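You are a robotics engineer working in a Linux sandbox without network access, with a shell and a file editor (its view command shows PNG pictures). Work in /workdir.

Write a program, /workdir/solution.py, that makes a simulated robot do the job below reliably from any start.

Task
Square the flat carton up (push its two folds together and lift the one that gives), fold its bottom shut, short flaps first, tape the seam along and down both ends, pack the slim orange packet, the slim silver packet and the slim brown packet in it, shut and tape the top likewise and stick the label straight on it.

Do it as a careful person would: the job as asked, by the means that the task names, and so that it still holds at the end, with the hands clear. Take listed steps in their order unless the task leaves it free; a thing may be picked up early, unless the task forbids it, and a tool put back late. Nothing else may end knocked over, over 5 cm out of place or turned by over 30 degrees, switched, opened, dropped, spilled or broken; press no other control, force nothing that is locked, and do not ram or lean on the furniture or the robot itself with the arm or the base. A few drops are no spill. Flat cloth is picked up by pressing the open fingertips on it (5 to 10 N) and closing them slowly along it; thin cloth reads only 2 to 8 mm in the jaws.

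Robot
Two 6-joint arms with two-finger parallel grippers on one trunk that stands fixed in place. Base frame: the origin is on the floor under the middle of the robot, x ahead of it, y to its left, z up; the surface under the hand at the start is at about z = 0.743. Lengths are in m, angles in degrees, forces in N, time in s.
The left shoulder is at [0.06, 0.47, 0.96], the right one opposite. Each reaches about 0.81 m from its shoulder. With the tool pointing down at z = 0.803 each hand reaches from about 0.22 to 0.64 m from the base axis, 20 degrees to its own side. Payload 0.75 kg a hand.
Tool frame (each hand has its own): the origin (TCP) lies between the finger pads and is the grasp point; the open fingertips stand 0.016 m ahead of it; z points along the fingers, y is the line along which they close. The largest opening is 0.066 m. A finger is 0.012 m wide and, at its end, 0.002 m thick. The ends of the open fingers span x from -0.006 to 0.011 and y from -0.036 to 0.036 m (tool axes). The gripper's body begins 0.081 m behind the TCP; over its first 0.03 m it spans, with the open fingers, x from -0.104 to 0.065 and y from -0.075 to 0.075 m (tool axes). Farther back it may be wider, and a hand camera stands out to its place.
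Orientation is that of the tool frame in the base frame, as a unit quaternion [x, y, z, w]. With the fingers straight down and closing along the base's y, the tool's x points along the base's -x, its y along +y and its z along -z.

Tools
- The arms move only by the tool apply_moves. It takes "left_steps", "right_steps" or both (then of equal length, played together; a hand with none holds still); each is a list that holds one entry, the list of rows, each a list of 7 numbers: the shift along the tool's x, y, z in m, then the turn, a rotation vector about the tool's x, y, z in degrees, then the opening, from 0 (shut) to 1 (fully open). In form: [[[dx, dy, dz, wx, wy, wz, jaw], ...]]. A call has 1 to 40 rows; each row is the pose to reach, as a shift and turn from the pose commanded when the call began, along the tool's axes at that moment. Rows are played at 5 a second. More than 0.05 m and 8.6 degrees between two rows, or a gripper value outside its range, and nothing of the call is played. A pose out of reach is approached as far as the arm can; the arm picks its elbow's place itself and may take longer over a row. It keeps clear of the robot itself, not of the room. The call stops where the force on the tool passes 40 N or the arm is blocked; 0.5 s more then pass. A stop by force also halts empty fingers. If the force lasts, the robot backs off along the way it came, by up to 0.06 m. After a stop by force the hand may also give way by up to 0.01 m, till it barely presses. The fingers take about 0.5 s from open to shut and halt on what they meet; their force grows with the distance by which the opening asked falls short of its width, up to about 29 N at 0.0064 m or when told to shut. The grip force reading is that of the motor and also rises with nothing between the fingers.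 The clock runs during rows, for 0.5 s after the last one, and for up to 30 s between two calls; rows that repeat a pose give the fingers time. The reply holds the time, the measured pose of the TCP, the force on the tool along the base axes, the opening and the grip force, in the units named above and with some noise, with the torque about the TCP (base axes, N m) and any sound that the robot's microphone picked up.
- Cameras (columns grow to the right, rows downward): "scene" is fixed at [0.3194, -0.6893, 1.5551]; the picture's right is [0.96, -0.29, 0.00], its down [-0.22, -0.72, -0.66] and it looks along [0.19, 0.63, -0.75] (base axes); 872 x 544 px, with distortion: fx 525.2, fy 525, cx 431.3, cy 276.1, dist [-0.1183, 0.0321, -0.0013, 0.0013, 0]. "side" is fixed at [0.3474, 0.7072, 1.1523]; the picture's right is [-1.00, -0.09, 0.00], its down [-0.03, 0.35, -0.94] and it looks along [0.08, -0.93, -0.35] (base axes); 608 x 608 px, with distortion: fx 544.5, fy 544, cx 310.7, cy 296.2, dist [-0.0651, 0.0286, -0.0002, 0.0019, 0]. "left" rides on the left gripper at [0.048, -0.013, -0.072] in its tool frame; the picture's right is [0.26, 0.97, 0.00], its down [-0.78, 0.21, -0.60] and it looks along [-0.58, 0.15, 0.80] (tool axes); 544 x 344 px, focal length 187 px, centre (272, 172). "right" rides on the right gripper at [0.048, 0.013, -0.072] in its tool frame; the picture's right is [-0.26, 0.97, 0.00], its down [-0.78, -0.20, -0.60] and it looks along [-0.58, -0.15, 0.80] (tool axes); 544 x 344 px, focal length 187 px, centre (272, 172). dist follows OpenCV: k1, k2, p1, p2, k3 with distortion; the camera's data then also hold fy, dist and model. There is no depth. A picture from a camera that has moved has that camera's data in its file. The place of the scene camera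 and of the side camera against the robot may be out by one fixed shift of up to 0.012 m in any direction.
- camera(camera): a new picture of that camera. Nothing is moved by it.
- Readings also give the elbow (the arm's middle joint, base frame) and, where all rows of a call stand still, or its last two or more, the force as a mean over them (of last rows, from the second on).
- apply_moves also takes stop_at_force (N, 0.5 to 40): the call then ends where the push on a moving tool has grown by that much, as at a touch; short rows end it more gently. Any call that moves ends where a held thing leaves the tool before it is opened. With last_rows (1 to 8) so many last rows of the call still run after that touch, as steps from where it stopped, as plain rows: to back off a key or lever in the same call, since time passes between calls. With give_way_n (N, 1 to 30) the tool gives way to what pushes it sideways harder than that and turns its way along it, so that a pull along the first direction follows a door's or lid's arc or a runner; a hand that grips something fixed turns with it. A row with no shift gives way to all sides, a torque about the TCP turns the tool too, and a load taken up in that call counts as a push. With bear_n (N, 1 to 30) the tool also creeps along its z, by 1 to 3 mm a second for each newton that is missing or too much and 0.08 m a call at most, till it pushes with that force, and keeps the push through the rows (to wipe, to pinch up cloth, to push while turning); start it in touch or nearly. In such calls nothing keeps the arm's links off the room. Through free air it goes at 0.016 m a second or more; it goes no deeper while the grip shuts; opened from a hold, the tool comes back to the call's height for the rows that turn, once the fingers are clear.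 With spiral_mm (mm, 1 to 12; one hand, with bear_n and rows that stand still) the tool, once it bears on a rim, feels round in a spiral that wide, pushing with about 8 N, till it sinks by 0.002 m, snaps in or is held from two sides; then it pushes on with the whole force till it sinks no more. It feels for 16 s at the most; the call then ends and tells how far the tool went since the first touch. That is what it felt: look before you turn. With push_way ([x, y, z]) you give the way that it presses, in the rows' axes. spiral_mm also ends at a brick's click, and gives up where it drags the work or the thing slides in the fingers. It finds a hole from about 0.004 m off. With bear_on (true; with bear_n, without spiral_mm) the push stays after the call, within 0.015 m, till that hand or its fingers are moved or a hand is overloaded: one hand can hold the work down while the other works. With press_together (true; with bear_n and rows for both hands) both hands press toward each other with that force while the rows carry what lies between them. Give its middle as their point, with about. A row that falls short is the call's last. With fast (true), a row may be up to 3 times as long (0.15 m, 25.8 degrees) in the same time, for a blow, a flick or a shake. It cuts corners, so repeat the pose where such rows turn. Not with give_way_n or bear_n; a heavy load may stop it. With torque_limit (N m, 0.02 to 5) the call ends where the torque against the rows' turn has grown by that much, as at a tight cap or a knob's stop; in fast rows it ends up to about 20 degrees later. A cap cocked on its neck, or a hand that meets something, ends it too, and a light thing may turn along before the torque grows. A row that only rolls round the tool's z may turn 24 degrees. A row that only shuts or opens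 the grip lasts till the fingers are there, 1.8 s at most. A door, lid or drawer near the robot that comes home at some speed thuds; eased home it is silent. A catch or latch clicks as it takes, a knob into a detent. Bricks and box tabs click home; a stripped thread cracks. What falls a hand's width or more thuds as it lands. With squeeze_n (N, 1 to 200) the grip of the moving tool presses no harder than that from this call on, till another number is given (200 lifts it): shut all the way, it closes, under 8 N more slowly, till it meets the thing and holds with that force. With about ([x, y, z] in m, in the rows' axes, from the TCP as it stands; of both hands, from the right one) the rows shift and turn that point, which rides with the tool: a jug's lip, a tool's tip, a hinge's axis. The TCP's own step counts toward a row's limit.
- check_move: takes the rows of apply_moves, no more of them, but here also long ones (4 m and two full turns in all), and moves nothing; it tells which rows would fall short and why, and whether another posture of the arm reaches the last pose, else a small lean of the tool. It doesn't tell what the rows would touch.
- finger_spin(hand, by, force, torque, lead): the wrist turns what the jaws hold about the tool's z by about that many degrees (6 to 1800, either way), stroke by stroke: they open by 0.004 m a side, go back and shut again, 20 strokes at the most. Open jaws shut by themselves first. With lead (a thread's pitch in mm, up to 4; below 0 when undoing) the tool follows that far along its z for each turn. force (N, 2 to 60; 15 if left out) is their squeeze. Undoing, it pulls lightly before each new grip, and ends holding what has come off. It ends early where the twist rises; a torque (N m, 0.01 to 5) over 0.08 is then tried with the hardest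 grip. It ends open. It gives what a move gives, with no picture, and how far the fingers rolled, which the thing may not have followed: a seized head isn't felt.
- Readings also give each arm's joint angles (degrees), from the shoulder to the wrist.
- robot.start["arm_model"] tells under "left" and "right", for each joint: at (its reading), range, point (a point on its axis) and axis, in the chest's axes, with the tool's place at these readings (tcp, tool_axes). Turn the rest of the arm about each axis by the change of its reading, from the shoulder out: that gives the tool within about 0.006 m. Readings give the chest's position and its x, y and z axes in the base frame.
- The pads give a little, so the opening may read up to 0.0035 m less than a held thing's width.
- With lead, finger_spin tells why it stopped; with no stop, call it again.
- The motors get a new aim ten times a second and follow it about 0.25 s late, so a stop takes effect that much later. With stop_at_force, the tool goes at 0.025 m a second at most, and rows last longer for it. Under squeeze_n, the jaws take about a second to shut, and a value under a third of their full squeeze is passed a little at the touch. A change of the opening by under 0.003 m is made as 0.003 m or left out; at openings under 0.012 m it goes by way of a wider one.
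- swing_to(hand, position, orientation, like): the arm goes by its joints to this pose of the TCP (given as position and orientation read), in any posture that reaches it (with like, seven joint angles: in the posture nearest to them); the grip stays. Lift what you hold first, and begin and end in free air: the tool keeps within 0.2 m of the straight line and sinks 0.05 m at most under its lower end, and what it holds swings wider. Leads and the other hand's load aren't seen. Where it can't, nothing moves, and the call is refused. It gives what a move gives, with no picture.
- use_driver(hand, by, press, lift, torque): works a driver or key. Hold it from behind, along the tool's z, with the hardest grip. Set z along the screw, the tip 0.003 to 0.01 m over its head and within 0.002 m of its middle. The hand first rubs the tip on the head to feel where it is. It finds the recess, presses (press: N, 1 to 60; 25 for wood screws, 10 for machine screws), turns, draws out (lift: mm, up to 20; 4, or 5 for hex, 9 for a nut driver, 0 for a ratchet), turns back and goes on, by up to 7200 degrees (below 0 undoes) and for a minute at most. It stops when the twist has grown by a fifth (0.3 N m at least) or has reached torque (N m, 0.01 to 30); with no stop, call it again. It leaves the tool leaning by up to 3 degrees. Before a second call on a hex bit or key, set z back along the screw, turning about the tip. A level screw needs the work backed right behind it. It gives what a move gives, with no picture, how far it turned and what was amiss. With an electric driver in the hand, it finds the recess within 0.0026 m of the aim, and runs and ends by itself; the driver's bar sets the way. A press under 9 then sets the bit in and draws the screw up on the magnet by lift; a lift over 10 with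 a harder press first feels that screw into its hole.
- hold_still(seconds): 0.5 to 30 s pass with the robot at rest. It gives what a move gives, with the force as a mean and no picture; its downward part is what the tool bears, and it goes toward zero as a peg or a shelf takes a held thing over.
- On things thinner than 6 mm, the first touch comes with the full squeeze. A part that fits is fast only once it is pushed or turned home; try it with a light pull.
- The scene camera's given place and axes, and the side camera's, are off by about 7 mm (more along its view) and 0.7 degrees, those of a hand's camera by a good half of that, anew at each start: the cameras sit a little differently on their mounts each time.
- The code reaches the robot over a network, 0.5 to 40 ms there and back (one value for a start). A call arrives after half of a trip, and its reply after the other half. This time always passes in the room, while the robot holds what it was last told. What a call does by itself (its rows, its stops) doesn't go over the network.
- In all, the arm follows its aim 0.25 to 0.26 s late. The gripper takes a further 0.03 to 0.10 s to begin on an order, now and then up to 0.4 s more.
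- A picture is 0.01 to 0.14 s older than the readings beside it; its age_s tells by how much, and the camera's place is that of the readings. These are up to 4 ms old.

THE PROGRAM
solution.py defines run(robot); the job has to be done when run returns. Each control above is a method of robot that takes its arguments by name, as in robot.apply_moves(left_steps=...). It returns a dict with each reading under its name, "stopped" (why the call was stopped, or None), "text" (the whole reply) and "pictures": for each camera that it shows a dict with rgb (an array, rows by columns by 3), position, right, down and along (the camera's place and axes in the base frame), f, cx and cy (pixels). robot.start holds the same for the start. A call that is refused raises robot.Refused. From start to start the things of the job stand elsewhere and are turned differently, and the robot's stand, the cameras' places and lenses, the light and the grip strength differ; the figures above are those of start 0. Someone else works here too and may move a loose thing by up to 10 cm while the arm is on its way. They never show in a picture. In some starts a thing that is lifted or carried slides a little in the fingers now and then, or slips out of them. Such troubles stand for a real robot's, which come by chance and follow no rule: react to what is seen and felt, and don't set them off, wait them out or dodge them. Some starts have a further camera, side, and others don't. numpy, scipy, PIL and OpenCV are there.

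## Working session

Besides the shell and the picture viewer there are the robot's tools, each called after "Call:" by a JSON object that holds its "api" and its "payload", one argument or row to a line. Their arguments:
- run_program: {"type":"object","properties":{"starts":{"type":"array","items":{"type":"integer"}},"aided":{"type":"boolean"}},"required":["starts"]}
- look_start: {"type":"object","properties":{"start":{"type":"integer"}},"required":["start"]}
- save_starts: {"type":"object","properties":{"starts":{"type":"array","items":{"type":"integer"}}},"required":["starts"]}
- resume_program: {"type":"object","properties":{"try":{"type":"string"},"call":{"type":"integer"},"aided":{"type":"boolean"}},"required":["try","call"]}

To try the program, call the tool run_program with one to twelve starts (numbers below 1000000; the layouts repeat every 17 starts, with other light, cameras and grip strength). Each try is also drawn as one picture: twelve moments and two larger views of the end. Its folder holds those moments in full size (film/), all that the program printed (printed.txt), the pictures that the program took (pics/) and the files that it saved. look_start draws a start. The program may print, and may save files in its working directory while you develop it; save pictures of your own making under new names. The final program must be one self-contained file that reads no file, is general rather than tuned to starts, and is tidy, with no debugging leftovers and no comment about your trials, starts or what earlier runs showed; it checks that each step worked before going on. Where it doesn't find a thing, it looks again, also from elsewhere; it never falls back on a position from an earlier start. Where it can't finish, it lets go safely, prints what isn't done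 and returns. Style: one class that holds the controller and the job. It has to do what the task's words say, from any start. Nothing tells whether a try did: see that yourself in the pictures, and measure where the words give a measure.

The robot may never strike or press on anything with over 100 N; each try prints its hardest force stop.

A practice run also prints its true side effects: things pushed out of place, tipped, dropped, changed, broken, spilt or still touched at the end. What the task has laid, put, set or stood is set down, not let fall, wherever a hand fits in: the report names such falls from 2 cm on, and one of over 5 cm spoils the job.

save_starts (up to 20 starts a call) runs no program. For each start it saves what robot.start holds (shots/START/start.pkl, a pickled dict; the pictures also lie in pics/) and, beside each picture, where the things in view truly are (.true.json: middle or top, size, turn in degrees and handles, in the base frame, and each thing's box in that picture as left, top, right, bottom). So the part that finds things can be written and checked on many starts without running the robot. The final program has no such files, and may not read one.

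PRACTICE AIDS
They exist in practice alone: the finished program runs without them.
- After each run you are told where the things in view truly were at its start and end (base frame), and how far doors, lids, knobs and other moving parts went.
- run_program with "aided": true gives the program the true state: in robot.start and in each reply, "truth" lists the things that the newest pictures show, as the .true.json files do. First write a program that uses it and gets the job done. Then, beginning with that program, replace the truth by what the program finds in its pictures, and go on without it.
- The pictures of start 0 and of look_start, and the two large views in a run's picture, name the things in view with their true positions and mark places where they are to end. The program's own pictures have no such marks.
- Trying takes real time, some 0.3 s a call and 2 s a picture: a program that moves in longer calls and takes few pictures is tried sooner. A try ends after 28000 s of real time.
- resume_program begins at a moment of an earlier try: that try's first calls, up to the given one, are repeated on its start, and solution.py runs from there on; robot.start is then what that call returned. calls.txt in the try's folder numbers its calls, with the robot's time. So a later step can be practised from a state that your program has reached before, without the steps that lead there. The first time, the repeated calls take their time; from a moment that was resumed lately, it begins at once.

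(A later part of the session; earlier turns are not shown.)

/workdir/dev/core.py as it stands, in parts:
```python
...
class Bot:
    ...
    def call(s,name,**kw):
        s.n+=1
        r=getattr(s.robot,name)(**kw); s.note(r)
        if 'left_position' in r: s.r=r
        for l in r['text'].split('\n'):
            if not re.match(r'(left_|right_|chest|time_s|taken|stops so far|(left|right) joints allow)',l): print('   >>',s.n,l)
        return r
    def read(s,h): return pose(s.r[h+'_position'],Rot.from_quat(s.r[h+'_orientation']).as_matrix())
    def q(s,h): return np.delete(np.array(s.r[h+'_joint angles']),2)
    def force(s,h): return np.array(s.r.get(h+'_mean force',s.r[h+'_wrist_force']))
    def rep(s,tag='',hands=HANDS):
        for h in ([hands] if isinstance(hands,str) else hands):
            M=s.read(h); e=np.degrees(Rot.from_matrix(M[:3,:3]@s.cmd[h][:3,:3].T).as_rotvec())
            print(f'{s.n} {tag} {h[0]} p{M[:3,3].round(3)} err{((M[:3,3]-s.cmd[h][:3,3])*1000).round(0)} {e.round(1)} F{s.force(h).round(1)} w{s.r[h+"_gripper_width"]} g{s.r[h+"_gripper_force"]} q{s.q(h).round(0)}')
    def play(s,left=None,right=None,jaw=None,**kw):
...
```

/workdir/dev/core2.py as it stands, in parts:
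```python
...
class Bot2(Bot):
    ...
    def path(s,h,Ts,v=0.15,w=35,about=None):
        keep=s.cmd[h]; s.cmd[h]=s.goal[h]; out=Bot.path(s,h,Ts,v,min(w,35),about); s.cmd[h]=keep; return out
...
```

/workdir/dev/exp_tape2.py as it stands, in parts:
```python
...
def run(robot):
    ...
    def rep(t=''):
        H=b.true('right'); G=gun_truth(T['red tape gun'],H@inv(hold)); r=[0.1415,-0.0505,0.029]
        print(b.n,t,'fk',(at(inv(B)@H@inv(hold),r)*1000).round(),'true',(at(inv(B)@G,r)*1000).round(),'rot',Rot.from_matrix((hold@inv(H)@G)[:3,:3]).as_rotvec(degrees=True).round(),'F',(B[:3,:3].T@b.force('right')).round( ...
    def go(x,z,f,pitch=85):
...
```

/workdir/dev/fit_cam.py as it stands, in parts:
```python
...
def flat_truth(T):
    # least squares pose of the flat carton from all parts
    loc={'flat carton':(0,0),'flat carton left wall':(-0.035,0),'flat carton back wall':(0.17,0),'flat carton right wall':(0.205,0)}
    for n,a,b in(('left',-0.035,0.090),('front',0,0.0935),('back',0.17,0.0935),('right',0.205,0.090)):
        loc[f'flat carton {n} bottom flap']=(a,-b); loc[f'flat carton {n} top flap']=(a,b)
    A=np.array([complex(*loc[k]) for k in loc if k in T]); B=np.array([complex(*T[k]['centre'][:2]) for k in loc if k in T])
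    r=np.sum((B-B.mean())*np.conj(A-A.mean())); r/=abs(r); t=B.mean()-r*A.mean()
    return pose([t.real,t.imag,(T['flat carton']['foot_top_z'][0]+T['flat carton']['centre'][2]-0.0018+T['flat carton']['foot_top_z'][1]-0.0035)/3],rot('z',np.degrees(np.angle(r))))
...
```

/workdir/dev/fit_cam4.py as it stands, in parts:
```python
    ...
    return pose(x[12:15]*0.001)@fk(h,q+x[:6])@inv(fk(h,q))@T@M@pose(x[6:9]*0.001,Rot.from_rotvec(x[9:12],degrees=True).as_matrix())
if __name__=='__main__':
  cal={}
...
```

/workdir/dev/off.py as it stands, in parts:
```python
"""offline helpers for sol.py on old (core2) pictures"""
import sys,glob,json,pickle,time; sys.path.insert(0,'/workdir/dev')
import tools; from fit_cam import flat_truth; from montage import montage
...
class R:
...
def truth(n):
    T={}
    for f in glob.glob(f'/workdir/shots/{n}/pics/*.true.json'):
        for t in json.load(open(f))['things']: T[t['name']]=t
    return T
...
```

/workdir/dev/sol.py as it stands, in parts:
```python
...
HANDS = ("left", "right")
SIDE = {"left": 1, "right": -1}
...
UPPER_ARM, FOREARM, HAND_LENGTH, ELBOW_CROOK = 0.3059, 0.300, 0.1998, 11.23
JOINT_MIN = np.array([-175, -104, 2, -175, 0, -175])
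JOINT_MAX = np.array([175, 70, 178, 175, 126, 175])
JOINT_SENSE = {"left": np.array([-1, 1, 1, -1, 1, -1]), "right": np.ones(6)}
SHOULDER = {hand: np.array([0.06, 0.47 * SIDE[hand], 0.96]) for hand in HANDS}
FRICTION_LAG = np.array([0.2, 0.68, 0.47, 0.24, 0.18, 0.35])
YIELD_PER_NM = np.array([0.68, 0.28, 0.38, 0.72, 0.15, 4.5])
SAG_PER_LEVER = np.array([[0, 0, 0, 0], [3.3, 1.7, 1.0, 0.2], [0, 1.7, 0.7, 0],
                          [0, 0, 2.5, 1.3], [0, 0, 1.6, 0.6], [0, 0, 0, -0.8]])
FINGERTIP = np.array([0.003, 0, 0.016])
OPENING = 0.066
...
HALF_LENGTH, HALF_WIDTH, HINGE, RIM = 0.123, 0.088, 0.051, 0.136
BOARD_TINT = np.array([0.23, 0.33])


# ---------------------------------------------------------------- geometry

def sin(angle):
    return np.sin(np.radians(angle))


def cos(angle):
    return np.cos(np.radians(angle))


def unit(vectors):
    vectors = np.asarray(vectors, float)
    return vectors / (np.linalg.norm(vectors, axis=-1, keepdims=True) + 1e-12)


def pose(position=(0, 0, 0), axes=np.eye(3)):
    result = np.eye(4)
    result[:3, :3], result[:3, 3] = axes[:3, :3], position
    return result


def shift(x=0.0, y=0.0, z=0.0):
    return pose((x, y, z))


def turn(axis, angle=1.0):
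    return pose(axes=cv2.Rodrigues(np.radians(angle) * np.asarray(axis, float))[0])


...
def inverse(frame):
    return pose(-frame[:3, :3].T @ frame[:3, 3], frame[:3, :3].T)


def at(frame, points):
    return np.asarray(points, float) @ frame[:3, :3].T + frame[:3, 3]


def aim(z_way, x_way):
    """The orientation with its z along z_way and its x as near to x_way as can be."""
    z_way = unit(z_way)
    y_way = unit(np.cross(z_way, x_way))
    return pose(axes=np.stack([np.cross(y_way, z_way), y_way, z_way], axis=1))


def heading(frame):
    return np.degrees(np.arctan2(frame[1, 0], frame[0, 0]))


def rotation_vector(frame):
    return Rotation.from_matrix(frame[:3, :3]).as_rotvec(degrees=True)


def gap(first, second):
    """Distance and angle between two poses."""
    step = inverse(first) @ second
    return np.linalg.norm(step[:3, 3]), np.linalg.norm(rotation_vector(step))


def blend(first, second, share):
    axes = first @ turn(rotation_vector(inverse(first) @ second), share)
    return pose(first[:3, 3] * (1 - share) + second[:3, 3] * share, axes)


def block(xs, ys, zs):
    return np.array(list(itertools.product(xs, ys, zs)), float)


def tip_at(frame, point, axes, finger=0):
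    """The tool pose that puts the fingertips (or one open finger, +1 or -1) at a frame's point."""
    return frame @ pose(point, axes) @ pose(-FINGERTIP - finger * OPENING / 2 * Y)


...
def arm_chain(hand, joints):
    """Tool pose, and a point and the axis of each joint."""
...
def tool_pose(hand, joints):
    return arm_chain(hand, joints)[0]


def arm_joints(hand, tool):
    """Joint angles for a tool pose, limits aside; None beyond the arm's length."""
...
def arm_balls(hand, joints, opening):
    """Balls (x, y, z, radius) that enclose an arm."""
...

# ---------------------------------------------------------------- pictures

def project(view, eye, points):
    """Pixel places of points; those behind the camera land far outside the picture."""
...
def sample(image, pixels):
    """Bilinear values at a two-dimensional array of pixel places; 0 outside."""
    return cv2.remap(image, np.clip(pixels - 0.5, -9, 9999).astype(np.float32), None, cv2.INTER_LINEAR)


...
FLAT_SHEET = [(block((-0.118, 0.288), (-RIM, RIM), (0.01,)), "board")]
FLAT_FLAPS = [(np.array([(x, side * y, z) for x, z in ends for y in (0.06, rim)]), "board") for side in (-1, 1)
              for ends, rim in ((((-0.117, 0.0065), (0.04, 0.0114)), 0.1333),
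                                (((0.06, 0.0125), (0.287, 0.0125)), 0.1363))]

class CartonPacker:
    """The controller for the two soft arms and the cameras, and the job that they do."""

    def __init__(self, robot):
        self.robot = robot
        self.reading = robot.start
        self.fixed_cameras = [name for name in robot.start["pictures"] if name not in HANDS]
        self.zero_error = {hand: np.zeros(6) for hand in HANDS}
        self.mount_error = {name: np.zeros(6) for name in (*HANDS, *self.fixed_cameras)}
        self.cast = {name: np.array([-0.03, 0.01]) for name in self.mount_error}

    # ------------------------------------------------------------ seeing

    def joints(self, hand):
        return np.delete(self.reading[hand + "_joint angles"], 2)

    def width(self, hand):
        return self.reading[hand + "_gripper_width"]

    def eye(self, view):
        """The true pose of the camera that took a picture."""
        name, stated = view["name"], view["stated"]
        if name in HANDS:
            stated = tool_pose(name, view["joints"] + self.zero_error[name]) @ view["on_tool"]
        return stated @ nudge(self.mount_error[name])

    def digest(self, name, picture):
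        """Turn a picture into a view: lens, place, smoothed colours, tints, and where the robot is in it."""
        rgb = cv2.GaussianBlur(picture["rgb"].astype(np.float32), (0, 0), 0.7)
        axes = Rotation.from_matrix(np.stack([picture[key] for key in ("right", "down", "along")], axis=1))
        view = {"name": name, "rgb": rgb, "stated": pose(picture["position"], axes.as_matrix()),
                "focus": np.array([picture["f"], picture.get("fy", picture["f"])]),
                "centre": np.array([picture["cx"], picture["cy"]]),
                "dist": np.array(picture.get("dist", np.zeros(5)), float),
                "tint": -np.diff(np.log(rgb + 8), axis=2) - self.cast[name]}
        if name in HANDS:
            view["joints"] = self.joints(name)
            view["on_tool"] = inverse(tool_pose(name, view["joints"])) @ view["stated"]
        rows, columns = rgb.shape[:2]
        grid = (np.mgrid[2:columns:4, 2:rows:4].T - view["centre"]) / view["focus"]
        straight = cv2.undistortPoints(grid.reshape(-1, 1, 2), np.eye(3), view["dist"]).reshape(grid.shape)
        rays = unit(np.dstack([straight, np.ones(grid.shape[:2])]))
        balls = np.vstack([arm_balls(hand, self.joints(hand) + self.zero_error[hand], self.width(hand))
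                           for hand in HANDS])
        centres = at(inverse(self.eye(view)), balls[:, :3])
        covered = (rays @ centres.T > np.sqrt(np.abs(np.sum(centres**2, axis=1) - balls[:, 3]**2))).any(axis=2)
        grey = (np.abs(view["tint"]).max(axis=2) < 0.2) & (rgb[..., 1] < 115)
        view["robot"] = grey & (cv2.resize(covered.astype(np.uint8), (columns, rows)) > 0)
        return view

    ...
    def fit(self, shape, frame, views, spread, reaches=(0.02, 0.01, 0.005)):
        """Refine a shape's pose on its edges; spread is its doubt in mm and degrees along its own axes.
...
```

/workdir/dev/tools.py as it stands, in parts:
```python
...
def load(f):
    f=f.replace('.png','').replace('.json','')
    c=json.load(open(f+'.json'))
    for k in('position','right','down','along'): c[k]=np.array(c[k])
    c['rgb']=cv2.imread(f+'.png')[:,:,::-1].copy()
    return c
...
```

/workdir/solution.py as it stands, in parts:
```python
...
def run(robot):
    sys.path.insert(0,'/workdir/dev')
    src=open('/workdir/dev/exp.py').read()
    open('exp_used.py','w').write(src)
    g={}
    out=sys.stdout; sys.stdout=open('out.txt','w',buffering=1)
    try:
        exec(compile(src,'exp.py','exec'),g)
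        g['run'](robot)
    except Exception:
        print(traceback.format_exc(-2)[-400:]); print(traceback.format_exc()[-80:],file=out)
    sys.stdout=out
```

View /workdir/v/m.png

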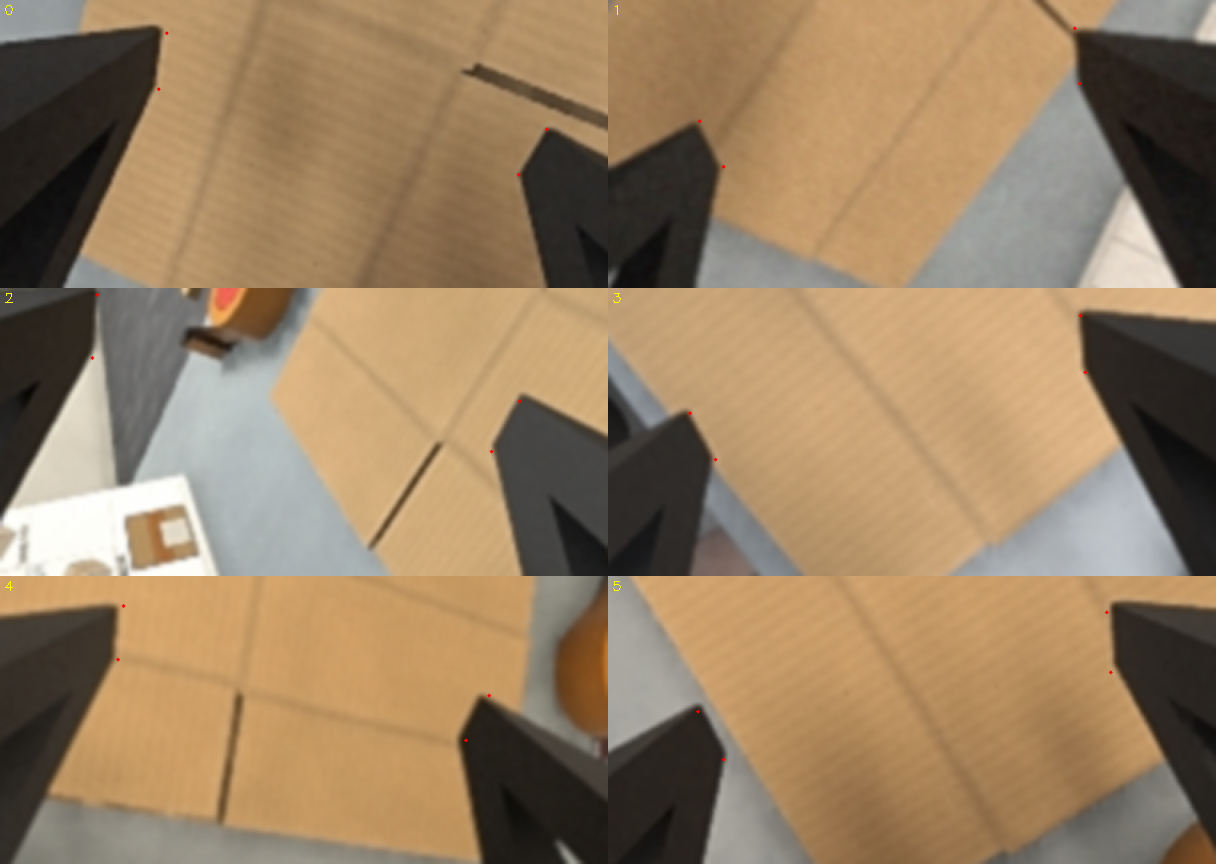

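```bash
cd /workdir/dev
python3 - <<'E'
s=open('sol.py').read()
s=s.replace('''        self.cast = {name: np.array([-0.03, 0.01]) for name in self.mount_error}

    # ------------------------------------------------------------ seeing

    def joints(self, hand):
        return np.delete(self.reading[hand + "_joint angles"], 2)

    def width(self, hand):
        return self.reading[hand + "_gripper_width"]
''','''        self.cast = {name: np.array([-0.03, 0.01]) for name in self.mount_error}
        self.jaw = {hand: 1.0 for hand in HANDS}
        self.ordered, self.target, self.trend, self.trim, self.push, self.pushing = {}, {}, {}, {}, {}, {}
        self.take_over()
        self.sounds = []
        self.table = None   # height of the table
        self.flat = None    # frame of the carton while it lies
        self.skew = 2.0     # angle of its walls while it lies
        self.box = None     # frame of the carton's middle once it stands, x along the seam
        self.spot = None    # where both hands can work on it

    # ------------------------------------------------------------ moving

    def call(self, control, **arguments):
        reply = getattr(self.robot, control)(**arguments)
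        if "left_position" in reply:
            self.reading = reply
        self.sounds += [line for line in reply["text"].splitlines() if line.startswith("heard")]
        return reply

    def joints(self, hand):
        return np.delete(self.reading[hand + "_joint angles"], 2)

    def width(self, hand):
        return self.reading[hand + "_gripper_width"]

    def tool(self, hand):
        """Where a tool truly is."""
        return tool_pose(hand, self.joints(hand) + self.zero_error[hand])

    def goal(self, hand):
        return tool_pose(hand, self.target[hand])

    def take_over(self):
        """Go on from where the arms stand, as at the start and after a stop."""
        for hand in HANDS:
            self.ordered[hand] = pose(self.reading[hand + "_position"],
                                      Rotation.from_quat(self.reading[hand + "_orientation"]).as_matrix())
            self.target[hand] = self.joints(hand) + self.zero_error[hand]
            self.trend[hand], self.trim[hand] = np.zeros(6), np.zeros(6)
            self.push[hand], self.pushing[hand] = np.zeros(3), np.zeros(3)

    def reaches(self, hand, *tools):
        for tool in tools:
            joints = arm_joints(hand, tool)
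            if joints is None or np.any(joints - self.zero_error[hand] < JOINT_MIN) \\
                    or np.any(joints - self.zero_error[hand] > JOINT_MAX):
                return False
        return True

    def solve(self, hand, tool):
        if not self.reaches(hand, tool):
            raise RuntimeError(f"the {hand} hand can't reach {tool[:3, 3].round(2)}")
        return arm_joints(hand, tool)

    def first_reachable(self, hand, options, poses_of):
        """The first of the options whose poses the hand can all take."""
        for option in options:
            if self.reaches(hand, *poses_of(option)):
                return option
        raise RuntimeError(f"the {hand} hand can't reach its work")

    def order(self, hand, joints):
        """The pose to command so that an arm comes to these joints despite sag, friction and its push."""
        self.trend[hand] = np.clip(self.trend[hand] + (joints - self.target[hand]) / 0.15, -1, 1)
        self.target[hand] = joints
        missing = self.push[hand] - self.pushing[hand]
        self.pushing[hand] = self.pushing[hand] + unit(missing) * min(2.5, np.linalg.norm(missing))
        tool, points, axes = arm_chain(hand, joints)
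        levers = [points[2] - points[1], points[3] - points[2], 0.2 * tool[:3, 2], -0.1 * tool[:3, 0]]
        sag = np.sum(SAG_PER_LEVER * (axes @ np.cross(levers, -Z).T), axis=1)
        give = YIELD_PER_NM * (np.cross(axes, tool[:3, 3] - points) @ self.pushing[hand])
        lead = FRICTION_LAG * self.trend[hand] + self.trim[hand] + give - sag
        return tool_pose(hand, np.clip(joints - self.zero_error[hand] + lead, JOINT_MIN, JOINT_MAX))

    def play(self, paths, **options):
        """Run equally long lists of joint angles, one row for each."""
        rows = [{hand: self.ordered[hand] for hand in paths}]
        for joints in zip(*paths.values()):
            last, new = rows[-1], {hand: self.order(hand, q) for hand, q in zip(paths, joints)}
            parts = int(np.max([np.divide(gap(last[hand], new[hand]), (0.048, 8.4)) for hand in paths])) + 1
            rows += [{hand: blend(last[hand], new[hand], (k + 1) / parts) for hand in paths} for k in range(parts)]
        for first in range(1, len(rows), 40):
            batch, steps = rows[first:first + 40], {}
            for hand in paths:
                relative = [inverse(self.ordered[hand]) @ row[hand] for row in batch]
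                steps[hand + "_steps"] = [[np.r_[step[:3, 3], rotation_vector(step), self.jaw[hand]].tolist()
                                           for step in relative]]
            reply = self.call("apply_moves", **steps, **options)
            if reply["stopped"] or "out of reach" in reply["text"]:
                self.take_over()
                raise RuntimeError(reply["stopped"] or "a pose was out of reach")
            self.ordered.update(batch[-1])

    def move(self, speed=0.1, about=np.zeros(3), **tools):
        """Take the hands together along straight lines through a pose, or equally many poses, each."""
        ways = {hand: [self.goal(hand), *np.reshape(poses, (-1, 4, 4))] @ pose(about) for hand, poses in tools.items()}
        paths = {hand: [] for hand in tools}
        for k in range(1, len(next(iter(ways.values())))):
            rows = int(np.max([np.divide(gap(way[k - 1], way[k]), (0.2 * speed, 6)) for way in ways.values()])) + 1
            for hand, way in ways.items():
                paths[hand] += [self.solve(hand, blend(way[k - 1], way[k], (row + 1) / rows) @ pose(-about))
                                for row in range(rows)]
        self.play(paths)

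    def travel(self, speed=0.2, **tools):
        """Move through free air: the tool point goes straight while the wrist joints turn evenly."""
        ends = {hand: self.solve(hand, tool) for hand, tool in tools.items()}
        rows = 1 + int(max(max(gap(self.goal(hand), tools[hand])[0] / (0.2 * speed),
                               np.abs(ends[hand] - self.target[hand]).max() / 6.5) for hand in tools))
        paths = {}
        for hand in tools:
            self.trim[hand] = np.zeros(6)
            paths[hand] = np.linspace(self.target[hand], ends[hand], rows + 1)[1:]
            places = np.linspace(self.goal(hand)[:3, 3], tools[hand][:3, 3], rows + 1)[1:]
            for joints, place in zip(paths[hand], places):
                for _ in range(4):
                    tool, points, axes = arm_chain(hand, joints)
                    slope = np.cross(axes[:3], tool[:3, 3] - points[:3])
                    joints[:3] += np.degrees(np.linalg.solve(slope @ slope.T + 1e-3 * np.eye(3),
                                                             slope @ (place - tool[:3, 3])))
        self.play(paths)

    def press(self, **forces):
        """Let the hands push with these forces where they stand."""
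        self.push.update(forces)
        rows = 1 + int(max(np.linalg.norm(force - self.pushing[hand]) for hand, force in forces.items()) / 2.5)
        self.play({hand: [self.target[hand]] * rows for hand in forces})

    def settle(self, *hands):
        """Trim away what the readings show to be left between free hands and their goals."""
        for _ in range(3):
            off = [hand for hand in hands if gap(self.tool(hand), self.goal(hand))[0] > 0.0012]
            for hand in off:
                error = self.target[hand] - self.joints(hand) - self.zero_error[hand]
                self.trim[hand] = self.trim[hand] + np.clip(np.where(np.abs(error) > 0.06, 0.8 * error, 0), -1, 1)
                self.trend[hand] = np.where(np.abs(error) > 0.1, np.sign(error), self.trend[hand])
            if off:
                self.play({hand: [self.target[hand]] for hand in off})

    def grip(self, hand, opening, squeeze=200):
        self.jaw[hand] = opening / OPENING
        self.play({hand: [self.target[hand]] * 2}, squeeze_n=squeeze)

    def wait(self, seconds):
        self.call("hold_still", seconds=seconds)

    def rise(self, height, hands=HANDS):
        """Stop pushing and take the hands up to a height over the table, drawing them in if need be."""
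        tools = {}
        for hand in hands:
            self.push[hand] = np.zeros(3)
            raised = shift(z=max(0.0, self.table + height - self.goal(hand)[2, 3])) @ self.goal(hand)
            inward = unit((SHOULDER[hand] - raised[:3, 3]) * (1, 1, 0))
            options = [pose(inward * draw) @ raised for draw in (0, 0.03, 0.06, 0.1)]
            options += [pose(option[:3, 3], aim(-Z - 0.4 * inward, inward)) for option in options]
            tools[hand] = self.first_reachable(hand, options, lambda tool: [tool])
        self.travel(speed=0.15, **tools)

    def stand_by(self, point, height, hands=HANDS):
        """Put the open hands to both sides of a point, at a height over the table, looking at it."""
        tools = {}
        for hand in hands:
            self.jaw[hand] = 1.0
            place = np.array([0.36, np.clip(point[1], -0.12, 0.1) + 0.26 * SIDE[hand], self.table + height])
            tools[hand] = pose(place, aim(point - place, -Z))
        self.travel(**tools)

    # ------------------------------------------------------------ seeing

    def look(self, *names):
        return [self.digest(name, self.call("camera", camera=name)["pictures"][name]) for name in names]
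''')
s=s.replace('JOINT_MIN = np.array([-175, -104, 2, -175, 0, -175])','JOINT_MIN = np.array([-174, -103, 24, -174, 4, -174])').replace('JOINT_MAX = np.array([175, 70, 178, 175, 126, 175])','JOINT_MAX = np.array([174, 69.5, 177, 174, 125, 174])')
s=s.replace('''

class CartonPacker''','''

def lying_tube(skew):
    """The carton on its side, its end walls at this angle to the table."""
    lean, height = 0.173 * cos(skew), 0.003 + 0.173 * sin(skew)
    ends = np.array([-HALF_LENGTH, HALF_LENGTH])
    return [(np.vstack([block(ends, (-RIM, RIM), (0,)), block(ends + lean, (-RIM, RIM), (height,))]), "board")]


def standing_box(below, above):
    return [(block((-HALF_LENGTH, HALF_LENGTH), (-HALF_WIDTH, HALF_WIDTH), (-below, above)), "board")]


class CartonPacker''',1)
s=s.replace('''BOARD_TINT = np.array([0.23, 0.33])
''','''BOARD_TINT = np.array([0.23, 0.33])
ON_THE_LEVEL = (30, 30, 0, 0, 0, 10)
NEARBY = np.arange(-0.13, 0.131, 0.01)
''')
s+='''
    # ------------------------------------------------------------ the flat carton

    def survey_poses(self, hand, middle):
        """Ten unlike postures from which a hand's camera sees a point of the table."""
        options = []
        for *offset, roll in itertools.product((-0.17, -0.07, 0.03), (-0.1, 0.04, 0.18, 0.3), (0.17, 0.29),
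                                               range(0, 360, 30)):
            offset = np.multiply(offset, (1, SIDE[hand], 1))
            tool = pose(middle + offset, aim(-offset, X) @ turn(Z, roll) @ turn(Y, 10))
            joints = arm_joints(hand, tool)
            if joints is not None and tool[0, 3] > 0.26 and tool[1, 3] * SIDE[hand] > -0.15 \\
                    and np.all(np.abs(joints - (30, 10, 100, 0, 65, 0)) < (60, 55, 55, 125, 45, 140)):
                options.append(joints)
        chosen, weights = [self.target[hand]], (2, 2, 2, 1, 2, 0.7)
        for _ in range(10):
            chosen.append(max(options, key=lambda q: np.linalg.norm((q - chosen) * weights, axis=1).min()))
        route = [chosen.pop(0)]
        while chosen:
            route.append(chosen.pop(np.abs(route[-1] - chosen).max(axis=1).argmin()))
        return [tool_pose(hand, joints) for joints in route[1:]]

    def sight_flat(self):
        """The flat carton's rough frame, from the cameras that are fixed."""
        views = self.look(*self.fixed_cameras)
        flat, score = self.search(FLAT_SHEET, pose((0.43, 0, 0.74), turn(Z, -85)), views[:1],
                                  np.arange(-0.2, 0.2, 0.012), np.arange(-0.35, 0.35, 0.012), range(-50, 51, 5))
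        if score < 0.3:
            raise RuntimeError("the flat carton isn't in sight")
        return self.fit(FLAT_FLAPS, flat, views[:1], ON_THE_LEVEL)[0], views

    def survey(self):
        """Look at the flat carton from many postures, to learn its place and the robot's own errors."""
        parked = {hand: pose((0.33, 0.38 * SIDE[hand], 1.03), aim(-Z, -X)) for hand in HANDS}
        self.jaw = {hand: 1.0 for hand in HANDS}
        before, views = self.sight_flat()
        self.table = before[2, 3]
        for hand, other in (HANDS, HANDS[::-1]):
            self.travel(**{other: parked[other]})
            for tool in self.survey_poses(hand, at(before, 0.085 * X)):
                self.travel(**{hand: tool})
                self.wait(0.5)
                views += self.look(hand)
        self.stand_by(at(before, 0.085 * X), 0.25)
        after, more = self.sight_flat()
        self.flat, agreement = self.adjust(before, views + more)
        self.table = self.flat[2, 3]
        middle = at(self.flat, block(np.linspace(-0.1, 0.27, 12), np.linspace(-0.11, 0.11, 8), (0.01,)))
        for name in self.cast:
            tints = np.vstack([sample(view["tint"], project(view, self.eye(view), middle[None]))[0]
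                               for view in views + more if view["name"] == name])
            self.cast[name] += np.median([BOARD_TINT, *tints[tints.sum(axis=1) > 0.35]], axis=0) - BOARD_TINT
        return gap(before, after)[0] < 0.008 and agreement > 0.7

    def find_lying(self, skews):
        """Find the lying carton again, and which of these angles its walls have; gives how far it moved."""
        views, known = self.look(*HANDS, "scene"), self.flat
        tries = [(*self.search(lying_tube(skew), known, views, NEARBY, NEARBY, range(-24, 25, 6)), skew)
                 for skew in skews]
        frame, score, skew = max(tries, key=lambda found: found[1])
        if score < 0.15:
            raise RuntimeError("the carton isn't in sight")
        if skew < 10:
            self.flat, self.skew = self.fit(FLAT_FLAPS, frame, views, ON_THE_LEVEL)[0], skew
        else:
            tries = [(*self.fit(lying_tube(near), frame, views, ON_THE_LEVEL), near)
                     for near in range(skew - 9, skew + 10, 3)]
            self.flat, _, self.skew = max(tries, key=lambda found: found[1])
        return gap(known, self.flat)[0]

    def fold_tip(self, x, z, lean, back, finger=0):
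        """A fingertip in the lying carton's cross-section; the hand leans along x, and back to the robot."""
        return tip_at(self.flat, (x, 0, z), turn(X, back) @ aim((-sin(lean), 0, -cos(lean)), -Y), finger)

    def open_up(self, attempt):
        """Push the two folds together and lift the one that gives."""
        height, force = ((0.0105, 18), (0.009, 22), (0.0115, 25), (0.01, 27))[attempt % 4]

        def left(out, z, back):
            return self.fold_tip(-0.121 - out, z, -35, back)

        def right(out, angle, back):
            return self.fold_tip(0.121 + out + 0.17 * cos(angle), height - angle / 10000 + 0.17 * sin(angle),
                                 18 + angle / 5, back, -1)

        for _ in range(3):
            back_left = self.first_reachable("left", range(10, 46, 5), lambda b: [left(-0.02, 0, b)])
            back_right = self.first_reachable("right", range(0, 46, 5),
                                              lambda b: [right(-0.02, 0, b), right(-0.02, 80, b)])
            self.jaw = {"left": 0.0, "right": 1.0}
            self.travel(left=shift(z=0.09) @ left(0.008, 0, back_left), right=shift(z=0.08) @ right(0.008, 0, back_right))
            if self.find_lying([2]) < 0.01:
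                break

        def hands(out, *angles):
            return {"left": [left(out, 0.0015, back_left)] * len(angles),
                    "right": [right(out, angle, back_right) for angle in angles]}

        def squeeze(newtons):
            return {hand: SIDE[hand] * newtons * self.flat[:3, 0] for hand in HANDS}

        self.move(**hands(0.008, 0))
        self.move(**hands(0.003, 0))
        self.settle("right")
        self.move(**hands(0, 0))
        self.press(**squeeze(force - 5))
        self.push = squeeze(force)
        self.move(speed=0.02, **hands(0, 3, 6, 9))
        self.push = squeeze(8)
        self.move(speed=0.04, **hands(0, 15, 20, 25, 30))
        span = np.linalg.norm(at(self.tool("left"), FINGERTIP) - at(self.tool("right"), FINGERTIP - OPENING / 2 * Y))
        self.push = squeeze(4)
        self.move(speed=0.06, **hands(0, *(range(35, 81, 5) if span < 0.404 else (10, 0))))
        if span < 0.404:
            self.wait(3)
            self.push = squeeze(1)
            self.move(speed=0.06, **hands(0, 70, 60, 50))
        self.push = squeeze(0)
        self.move(**{hand: pose(0.02 * Z - 0.025 * SIDE[hand] * self.flat[:3, 0]) @ self.goal(hand) for hand in HANDS})
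        return self.check_lying() > 25

    def check_lying(self):
        self.rise(0.2)
        self.stand_by(at(self.flat, (0.06, 0, 0.03)), 0.25)
        self.find_lying([2, 20, 35, 50, 65, 80, 95])
        return self.skew

    def square_up(self, attempt):
        """Bend the walls well past square and hold them there, so that they spring back to square."""
        slide, along = 0.05, self.flat[:3, 0]

        def left(x, z, back):
            return self.fold_tip(x - 0.122, z, -35, back)

        def hook(x, angle, back):
            return self.fold_tip(x + 0.123 + 0.156 * cos(angle), 0.003 + 0.156 * sin(angle), 22, back, -1)

        def top(angle, back):
            return self.fold_tip(slide + 0.06 + 0.173 * cos(angle), 0.003 + 0.173 * sin(angle), 13, back, 1)

        start = min(self.skew - 8, 75)
        back_left = self.first_reachable("left", range(10, 46, 5), lambda b: [left(slide + 0.01, 0, b)])
        back = self.first_reachable("right", range(0, 46, 5), lambda b: [hook(0, start, b), top(140, b)])
        self.jaw = {"left": 0.0, "right": 1.0}
        self.travel(left=left(-0.03, 0.1, back_left), right=shift(z=0.06) @ hook(0.03, start, back))
        if self.find_lying([self.skew]) > 0.015:
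            return False
        self.move(left=left(-0.008, 0.002, back_left), right=hook(0.015, start, back))
        self.push = {"left": 3 * along, "right": -3 * along}
        shares = np.linspace(0, 1, 8)
        self.move(speed=0.06, left=[left(slide * share, 0.002, back_left) for share in shares],
                  right=[hook(slide * share, start + (84 - start) * share, back) for share in shares])
        self.move(right=top(84, back))
        self.press(left=0 * Z, right=-4 * along - 12 * Z)
        self.move(left=[left(slide - 0.03, 0.07, back_left), left(slide - 0.17, 0.17, back_left)], speed=0.15)
        self.move(speed=0.06, right=[top(angle, back) for angle in range(90, 136, 5)])
        self.wait(9)
        self.push["right"] = -4 * Z
        self.move(speed=0.06, right=[top(angle, back) for angle in range(130, 84, -5)])
        self.push["right"] = 0 * Z
        self.move(speed=0.06, right=pose(0.05 * along + 0.04 * Z) @ self.goal("right"))
        return self.check_lying() > 68
'''
open('sol.py','w').write(s)
E
cat > devrun.py <<'E'
"""dev wrapper round sol.CartonPacker: logging, truth comparison, checkpoints"""
import sys,os,re,pickle,time,traceback,types; sys.path.insert(0,'/workdir/dev')
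import numpy as np
src=open('/workdir/dev/sol.py').read(); sol=types.ModuleType('sol'); exec(compile(src,'/workdir/dev/sol.py','exec'),sol.__dict__); globals().update({k:v for k,v in sol.__dict__.items() if k[0]!='_' and k!='run'})
np.set_printoptions(precision=3,suppress=True,linewidth=200,legacy='1.25')
f0=lambda a,k=0:','.join('%.*f'%(k,x) for x in a)
class Dev(CartonPacker):
    def __init__(s,robot,state=None):
        CartonPacker.__init__(s,robot); s.n=0; s.T={}
        if state: s.__dict__.update(pickle.load(open('/workdir/runs/%s/state_%d.pkl'%state,'rb')))
        s.fake=robot.__class__.__name__=='Fake'; s.note(robot.start); s.logf=open('log.txt','w',buffering=1); open('sol_used.py','w').write(src)
    def note(s,r):
        for t in r.get('truth') or []: s.T[t['name']]=t
    def save(s,tag=''):
        pickle.dump({k:v for k,v in s.__dict__.items() if k not in('robot','reading','logf','fake') and not callable(v)},open(f'state_{s.n}.pkl','wb')); print('CK',s.n,tag,'t',s.reading['time_s'],s.ang())
    def ang(s):
        T=s.T
        if 'flat carton' not in T: return ''
        g=lambda n:'%.0f'%T['flat carton '+n]['now'] if 'flat carton '+n in T else '?'; t=T['flat carton']
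        return f"c {f0(t['centre'],3)} y{t['yaw']:.0f} t{t['tilt']} w{g('left wall')} "+' '.join(e[0]+','.join(g(f'{n} {e} flap') for n in('left','right','front','back')) for e in('bottom','top'))
    def call(s,control,**kw):
        s.n+=1; r=CartonPacker.call(s,control,**kw); s.note(r)
        st=[f for f in traceback.extract_stack() if f.filename.endswith('sol.py') and f.name not in('play','call','<listcomp>')]
        where=' '.join(f'{f.name}:{f.lineno}' for f in st[-2:-1])+' '+(st[-1].name if st else '')
        extra=[l for l in r['text'].split('\n') if not re.match(r'(left_|right_|chest|time_s|taken|stops so far|(left|right) joints allow)',l)]
        if control=='camera':
            pickle.dump(dict(name=kw['camera'],pic=r['pictures'][kw['camera']],reading={k:v for k,v in s.reading.items() if k not in('pictures','truth')},T=dict(s.T),cal=(s.zero_error,s.mount_error,s.cast)),open(f'v{s.n:03d}.pkl','wb')) if not s.fake else 0
            print(s.n,where,kw['camera'],file=s.logf)
        else:
            print(s.n,where,*[f"| {h[0]} e {f0((s.tool(h)-s.goal(h))[:3,3]*1000)} F {f0(r[h+'_wrist_force'])} w{s.width(h)*1000:.0f}" for h in HANDS if h+'_steps' in kw],'|',s.ang(),*extra,file=s.logf)
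        for l in extra:
            if 'heard: rip' not in l: print('   >>',s.n,where,l[:200])
        return r
    def step(s,name,*a):
        for k in range(3):
            t=time.process_time(); ok=getattr(s,name)(*a,*([k] if 'attempt' in getattr(CartonPacker,name).__code__.co_varnames[:3] else [])); s.save(f'{name} {ok} cpu {time.process_time()-t:.0f}')
            if ok or s.fake: return
        raise RuntimeError('failed '+name)
    def adjust(s,flat,views):
        F,a=CartonPacker.adjust(s,flat,views); print('  adjust',round(a,2),s.vs_flat(F),*[f0(s.zero_error[h],1) for h in HANDS]); return F,a
    def vs_flat(s,F):
        t=s.T.get('flat carton')
        return t and f"err {f0((F[:3,3]-t['centre']+[0,0,.0017])*1000)} {heading(F)-t['yaw']:.1f}"
    def search(s,*a,**k):
        r=CartonPacker.search(s,*a,**k); s.best=max(getattr(s,'best',-1),r[1]); return r
    def find_lying(s,skews):
        if s.fake: return 0
        s.best=-1; d=CartonPacker.find_lying(s,skews); print('  lying',s.n,s.vs_flat(s.flat),'skew',s.skew,'score %.2f'%s.best); return d
E
cat > dry.py <<'E'
"""kinematic dry run of dev/exp.py on layouts: dry.py [layouts]"""
import sys,os,json,glob,re,pickle,traceback; sys.path.insert(0,'/workdir/dev')
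from off import *
class Fake:
    class Refused(Exception): pass
    def __init__(s,start,state=None):
        s.layout=start%17; s.start=R(start%17).start; T=truth(start%17)
        s.q={h:np.delete(s.start[h+'_joint angles'],2) for h in HANDS}; s.cmd={h:tool_pose(h,s.q[h]) for h in HANDS}; s.jaw={h:1 for h in HANDS}; s.t=0
        if state:
            d=pickle.load(open(state,'rb')); T=d['T']; s.cmd=dict(d['ordered']); s.q={h:arm_joints(h,s.cmd[h]) for h in HANDS}
        s.T=list(T.values()); s.pics=s.start['pictures']; s.start.update(s.reply()); s.start['pictures']=s.pics; s.warn=set(); s.trace=[]
    def reply(s):
        r=dict(stopped=None,text='time_s',time_s=round(s.t,1),truth=s.T,pictures={})
        for h in HANDS:
            r[h+'_position']=s.cmd[h][:3,3].tolist(); r[h+'_orientation']=Rotation.from_matrix(s.cmd[h][:3,:3]).as_quat().tolist(); r[h+'_joint angles']=np.insert(s.q[h],2,0).tolist()
            r[h+'_wrist_force']=[0,0,0]; r[h+'_ft_torque']=[0,0,0]; r[h+'_gripper_width']=s.jaw[h]*0.066; r[h+'_gripper_force']=0
        return r
    def apply_moves(s,**kw):
        st=[f for f in traceback.extract_stack() if f.filename.endswith('sol.py') and f.name not in('play','call','move','travel')]; where='/'.join(f'{f.name}:{f.lineno}' for f in st[-2:])
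        A=dict(s.cmd); H=[h for h in HANDS if h+'_steps' in kw]; n=len(kw[H[0]+'_steps'][0]); assert n<=40
        for k in range(n):
            for h in H:
                r=kw[h+'_steps'][0][k]; T=A[h]@pose(r[:3],turn(r[3:6])); d,a=gap(s.cmd[h],T); s.cmd[h]=T
                if d>0.05 or a>8.6: raise s.Refused(f'row too long {d} {a}')
                q=arm_joints(h,T)
                if q is None: raise s.Refused('cmd out of reach')
                if np.abs(q-s.q[h]).max()>22: s.warn.add(f'{where} {h} jump')
                s.q[h]=q; s.jaw[h]=r[6]
            B=[arm_balls(h,s.q[h],s.jaw[h]*.066) for h in HANDS]
            if (np.linalg.norm(B[0][:,None,:3]-B[1][:,:3],axis=2)-.75*(B[0][:,None,3]+B[1][:,3])).min()<0: s.warn.add(f'{where} arms touch')
            s.trace.append((where,dict(s.q),dict(s.jaw)))
        s.t+=0.5+0.2*n; return s.reply()
    def hold_still(s,seconds): s.t+=seconds; return s.reply()
    def camera(s,camera): return dict(text='taken',stopped=None,pictures={camera:s.pics[camera]},truth=s.T)
if __name__=='__main__':
    src=open('/workdir/dev/exp.py').read(); m=re.search(r"state=\('(\w+)',(\d+)\)",src)
    os.system('rm -rf /tmp/dry; mkdir -p /tmp/dry'); os.chdir('/tmp/dry'); out=sys.stdout
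    for start in [int(m.group(1).split('start')[1])] if m else map(int,sys.argv[1:] or range(17)):
        sys.stdout=open('out.txt','w',buffering=1); g={}; exec(compile(src,'/workdir/dev/exp.py','exec'),g); f=Fake(start,m and f'/workdir/runs/{m.group(1)}/state_{m.group(2)}.pkl')
        try: g['run'](f); print(start,'ok',round(f.t),*f.warn,file=out,end='\n' if f.warn else '; ')
        except RuntimeError as e: print(start,e,[f'{x.name}:{x.lineno}' for x in traceback.extract_tb(e.__traceback__) if x.filename.endswith('sol.py')][:3],*f.warn,file=out)
E
cat > exp.py <<'E'
from devrun import *
def run(robot):
    p=Dev(robot)
    if p.fake:
        from fit_cam import flat_truth
        p.flat=flat_truth(p.T); p.sight_flat=lambda:(p.flat,[]); p.adjust=lambda *a:(p.flat,1); p.look=lambda *a:[]; p.cast={}
    p.step('survey'); p.step('open_up')
    if p.fake: p.skew=45
    p.step('square_up')
E
export OMP_NUM_THREADS=1; time python3 dry.py
```

```text
0 ok 175; 1 ok 177; 2 the left hand can't reach its work ['open_up:621', 'first_reachable:333']
3 ok 186; 4 the left hand can't reach [0.4  0.09 0.76] ['square_up:685', 'move:374', 'solve:325'] open_up:636 left jump square_up:682 left jump
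5 ok 180; 6 ok 165; 7 ok 165; 8 ok 169; 9 ok 177; 10 ok 172; 11 ok 178; 12 the left hand can't reach [0.27 0.12 0.83] ['open_up:636', 'move:374', 'solve:325']
13 ok 185; 14 the right hand can't reach its work ['open_up:622', 'first_reachable:333']
15 ok 172; 16 ok 183; 
real	0m18.215s
user	0m18.010s
sys	0m0.132s
```

```bash
cd /workdir/dev; python3 - <<'E'
s=open('sol.py').read()
s=s.replace('''    def reaches(self, hand, *tools):
        for tool in tools:
            joints = arm_joints(hand, tool)
            if joints is None or np.any(joints - self.zero_error[hand] < JOINT_MIN) \\
                    or np.any(joints - self.zero_error[hand] > JOINT_MAX):
                return False
        return True
''','''    def reaches(self, hand, tool, spare=0):
        joints = arm_joints(hand, tool)
        return joints is not None and np.all((JOINT_MIN + spare < joints - self.zero_error[hand])
                                             & (joints - self.zero_error[hand] < JOINT_MAX - spare))
''')
s=s.replace('''        """The first of the options whose poses the hand can all take."""
        for option in options:
            if self.reaches(hand, *poses_of(option)):
                return option
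''','''        """The first of the options whose poses the hand can all take, if possible with room to spare."""
        for spare, option in itertools.product((JOINT_SPARE, 0), options):
            if all(self.reaches(hand, tool, spare) for tool in poses_of(option)):
                return option
''')
s=s.replace('JOINT_SENSE =','JOINT_SPARE = np.array([3, 3, 8, 20, 11, 10])\nJOINT_SENSE =',1)
s=s.replace('range(10, 46, 5), lambda b: [left(-0.02, 0, b)])','LEANS, lambda b: [left(-0.02, 0, b), left(0.04, 0.1, b)])')
s=s.replace('range(10, 46, 5), lambda b: [left(slide + 0.01, 0, b)])','LEANS, lambda b: [left(slide, 0, b), left(-0.03, 0.1, b)])')
s=s.replace('range(0, 46, 5)','LEANS')
s=s.replace('NEARBY =','LEANS = (5, 10, 15, 20, 0, -10, -20, 25, 30, 35, 40, 45)\nNEARBY =',1)
s=s.replace('''        self.move(left=[left(slide - 0.03, 0.07, back_left), left(slide - 0.17, 0.17, back_left)], speed=0.15)
''','''        self.travel(left=left(slide - 0.03, 0.08, back_left))
        self.stand_by(self.flat[:3, 3] + 0.08 * Y, 0.22, ["left"])
''')
open('sol.py','w').write(s)
E
export OMP_NUM_THREADS=1; python3 dry.py
```

```text
0 ok 178; 1 ok 180; 2 ok 168; 3 ok 189; 4 ok 204; 5 ok 182; 6 ok 168; 7 ok 168; 8 ok 172; 9 ok 180; 10 ok 175; 11 ok 180; 12 ok 183; 13 ok 188; 14 the right hand can't reach its work ['open_up:621', 'first_reachable:332']
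15 ok 175; 16 ok 186; 
```

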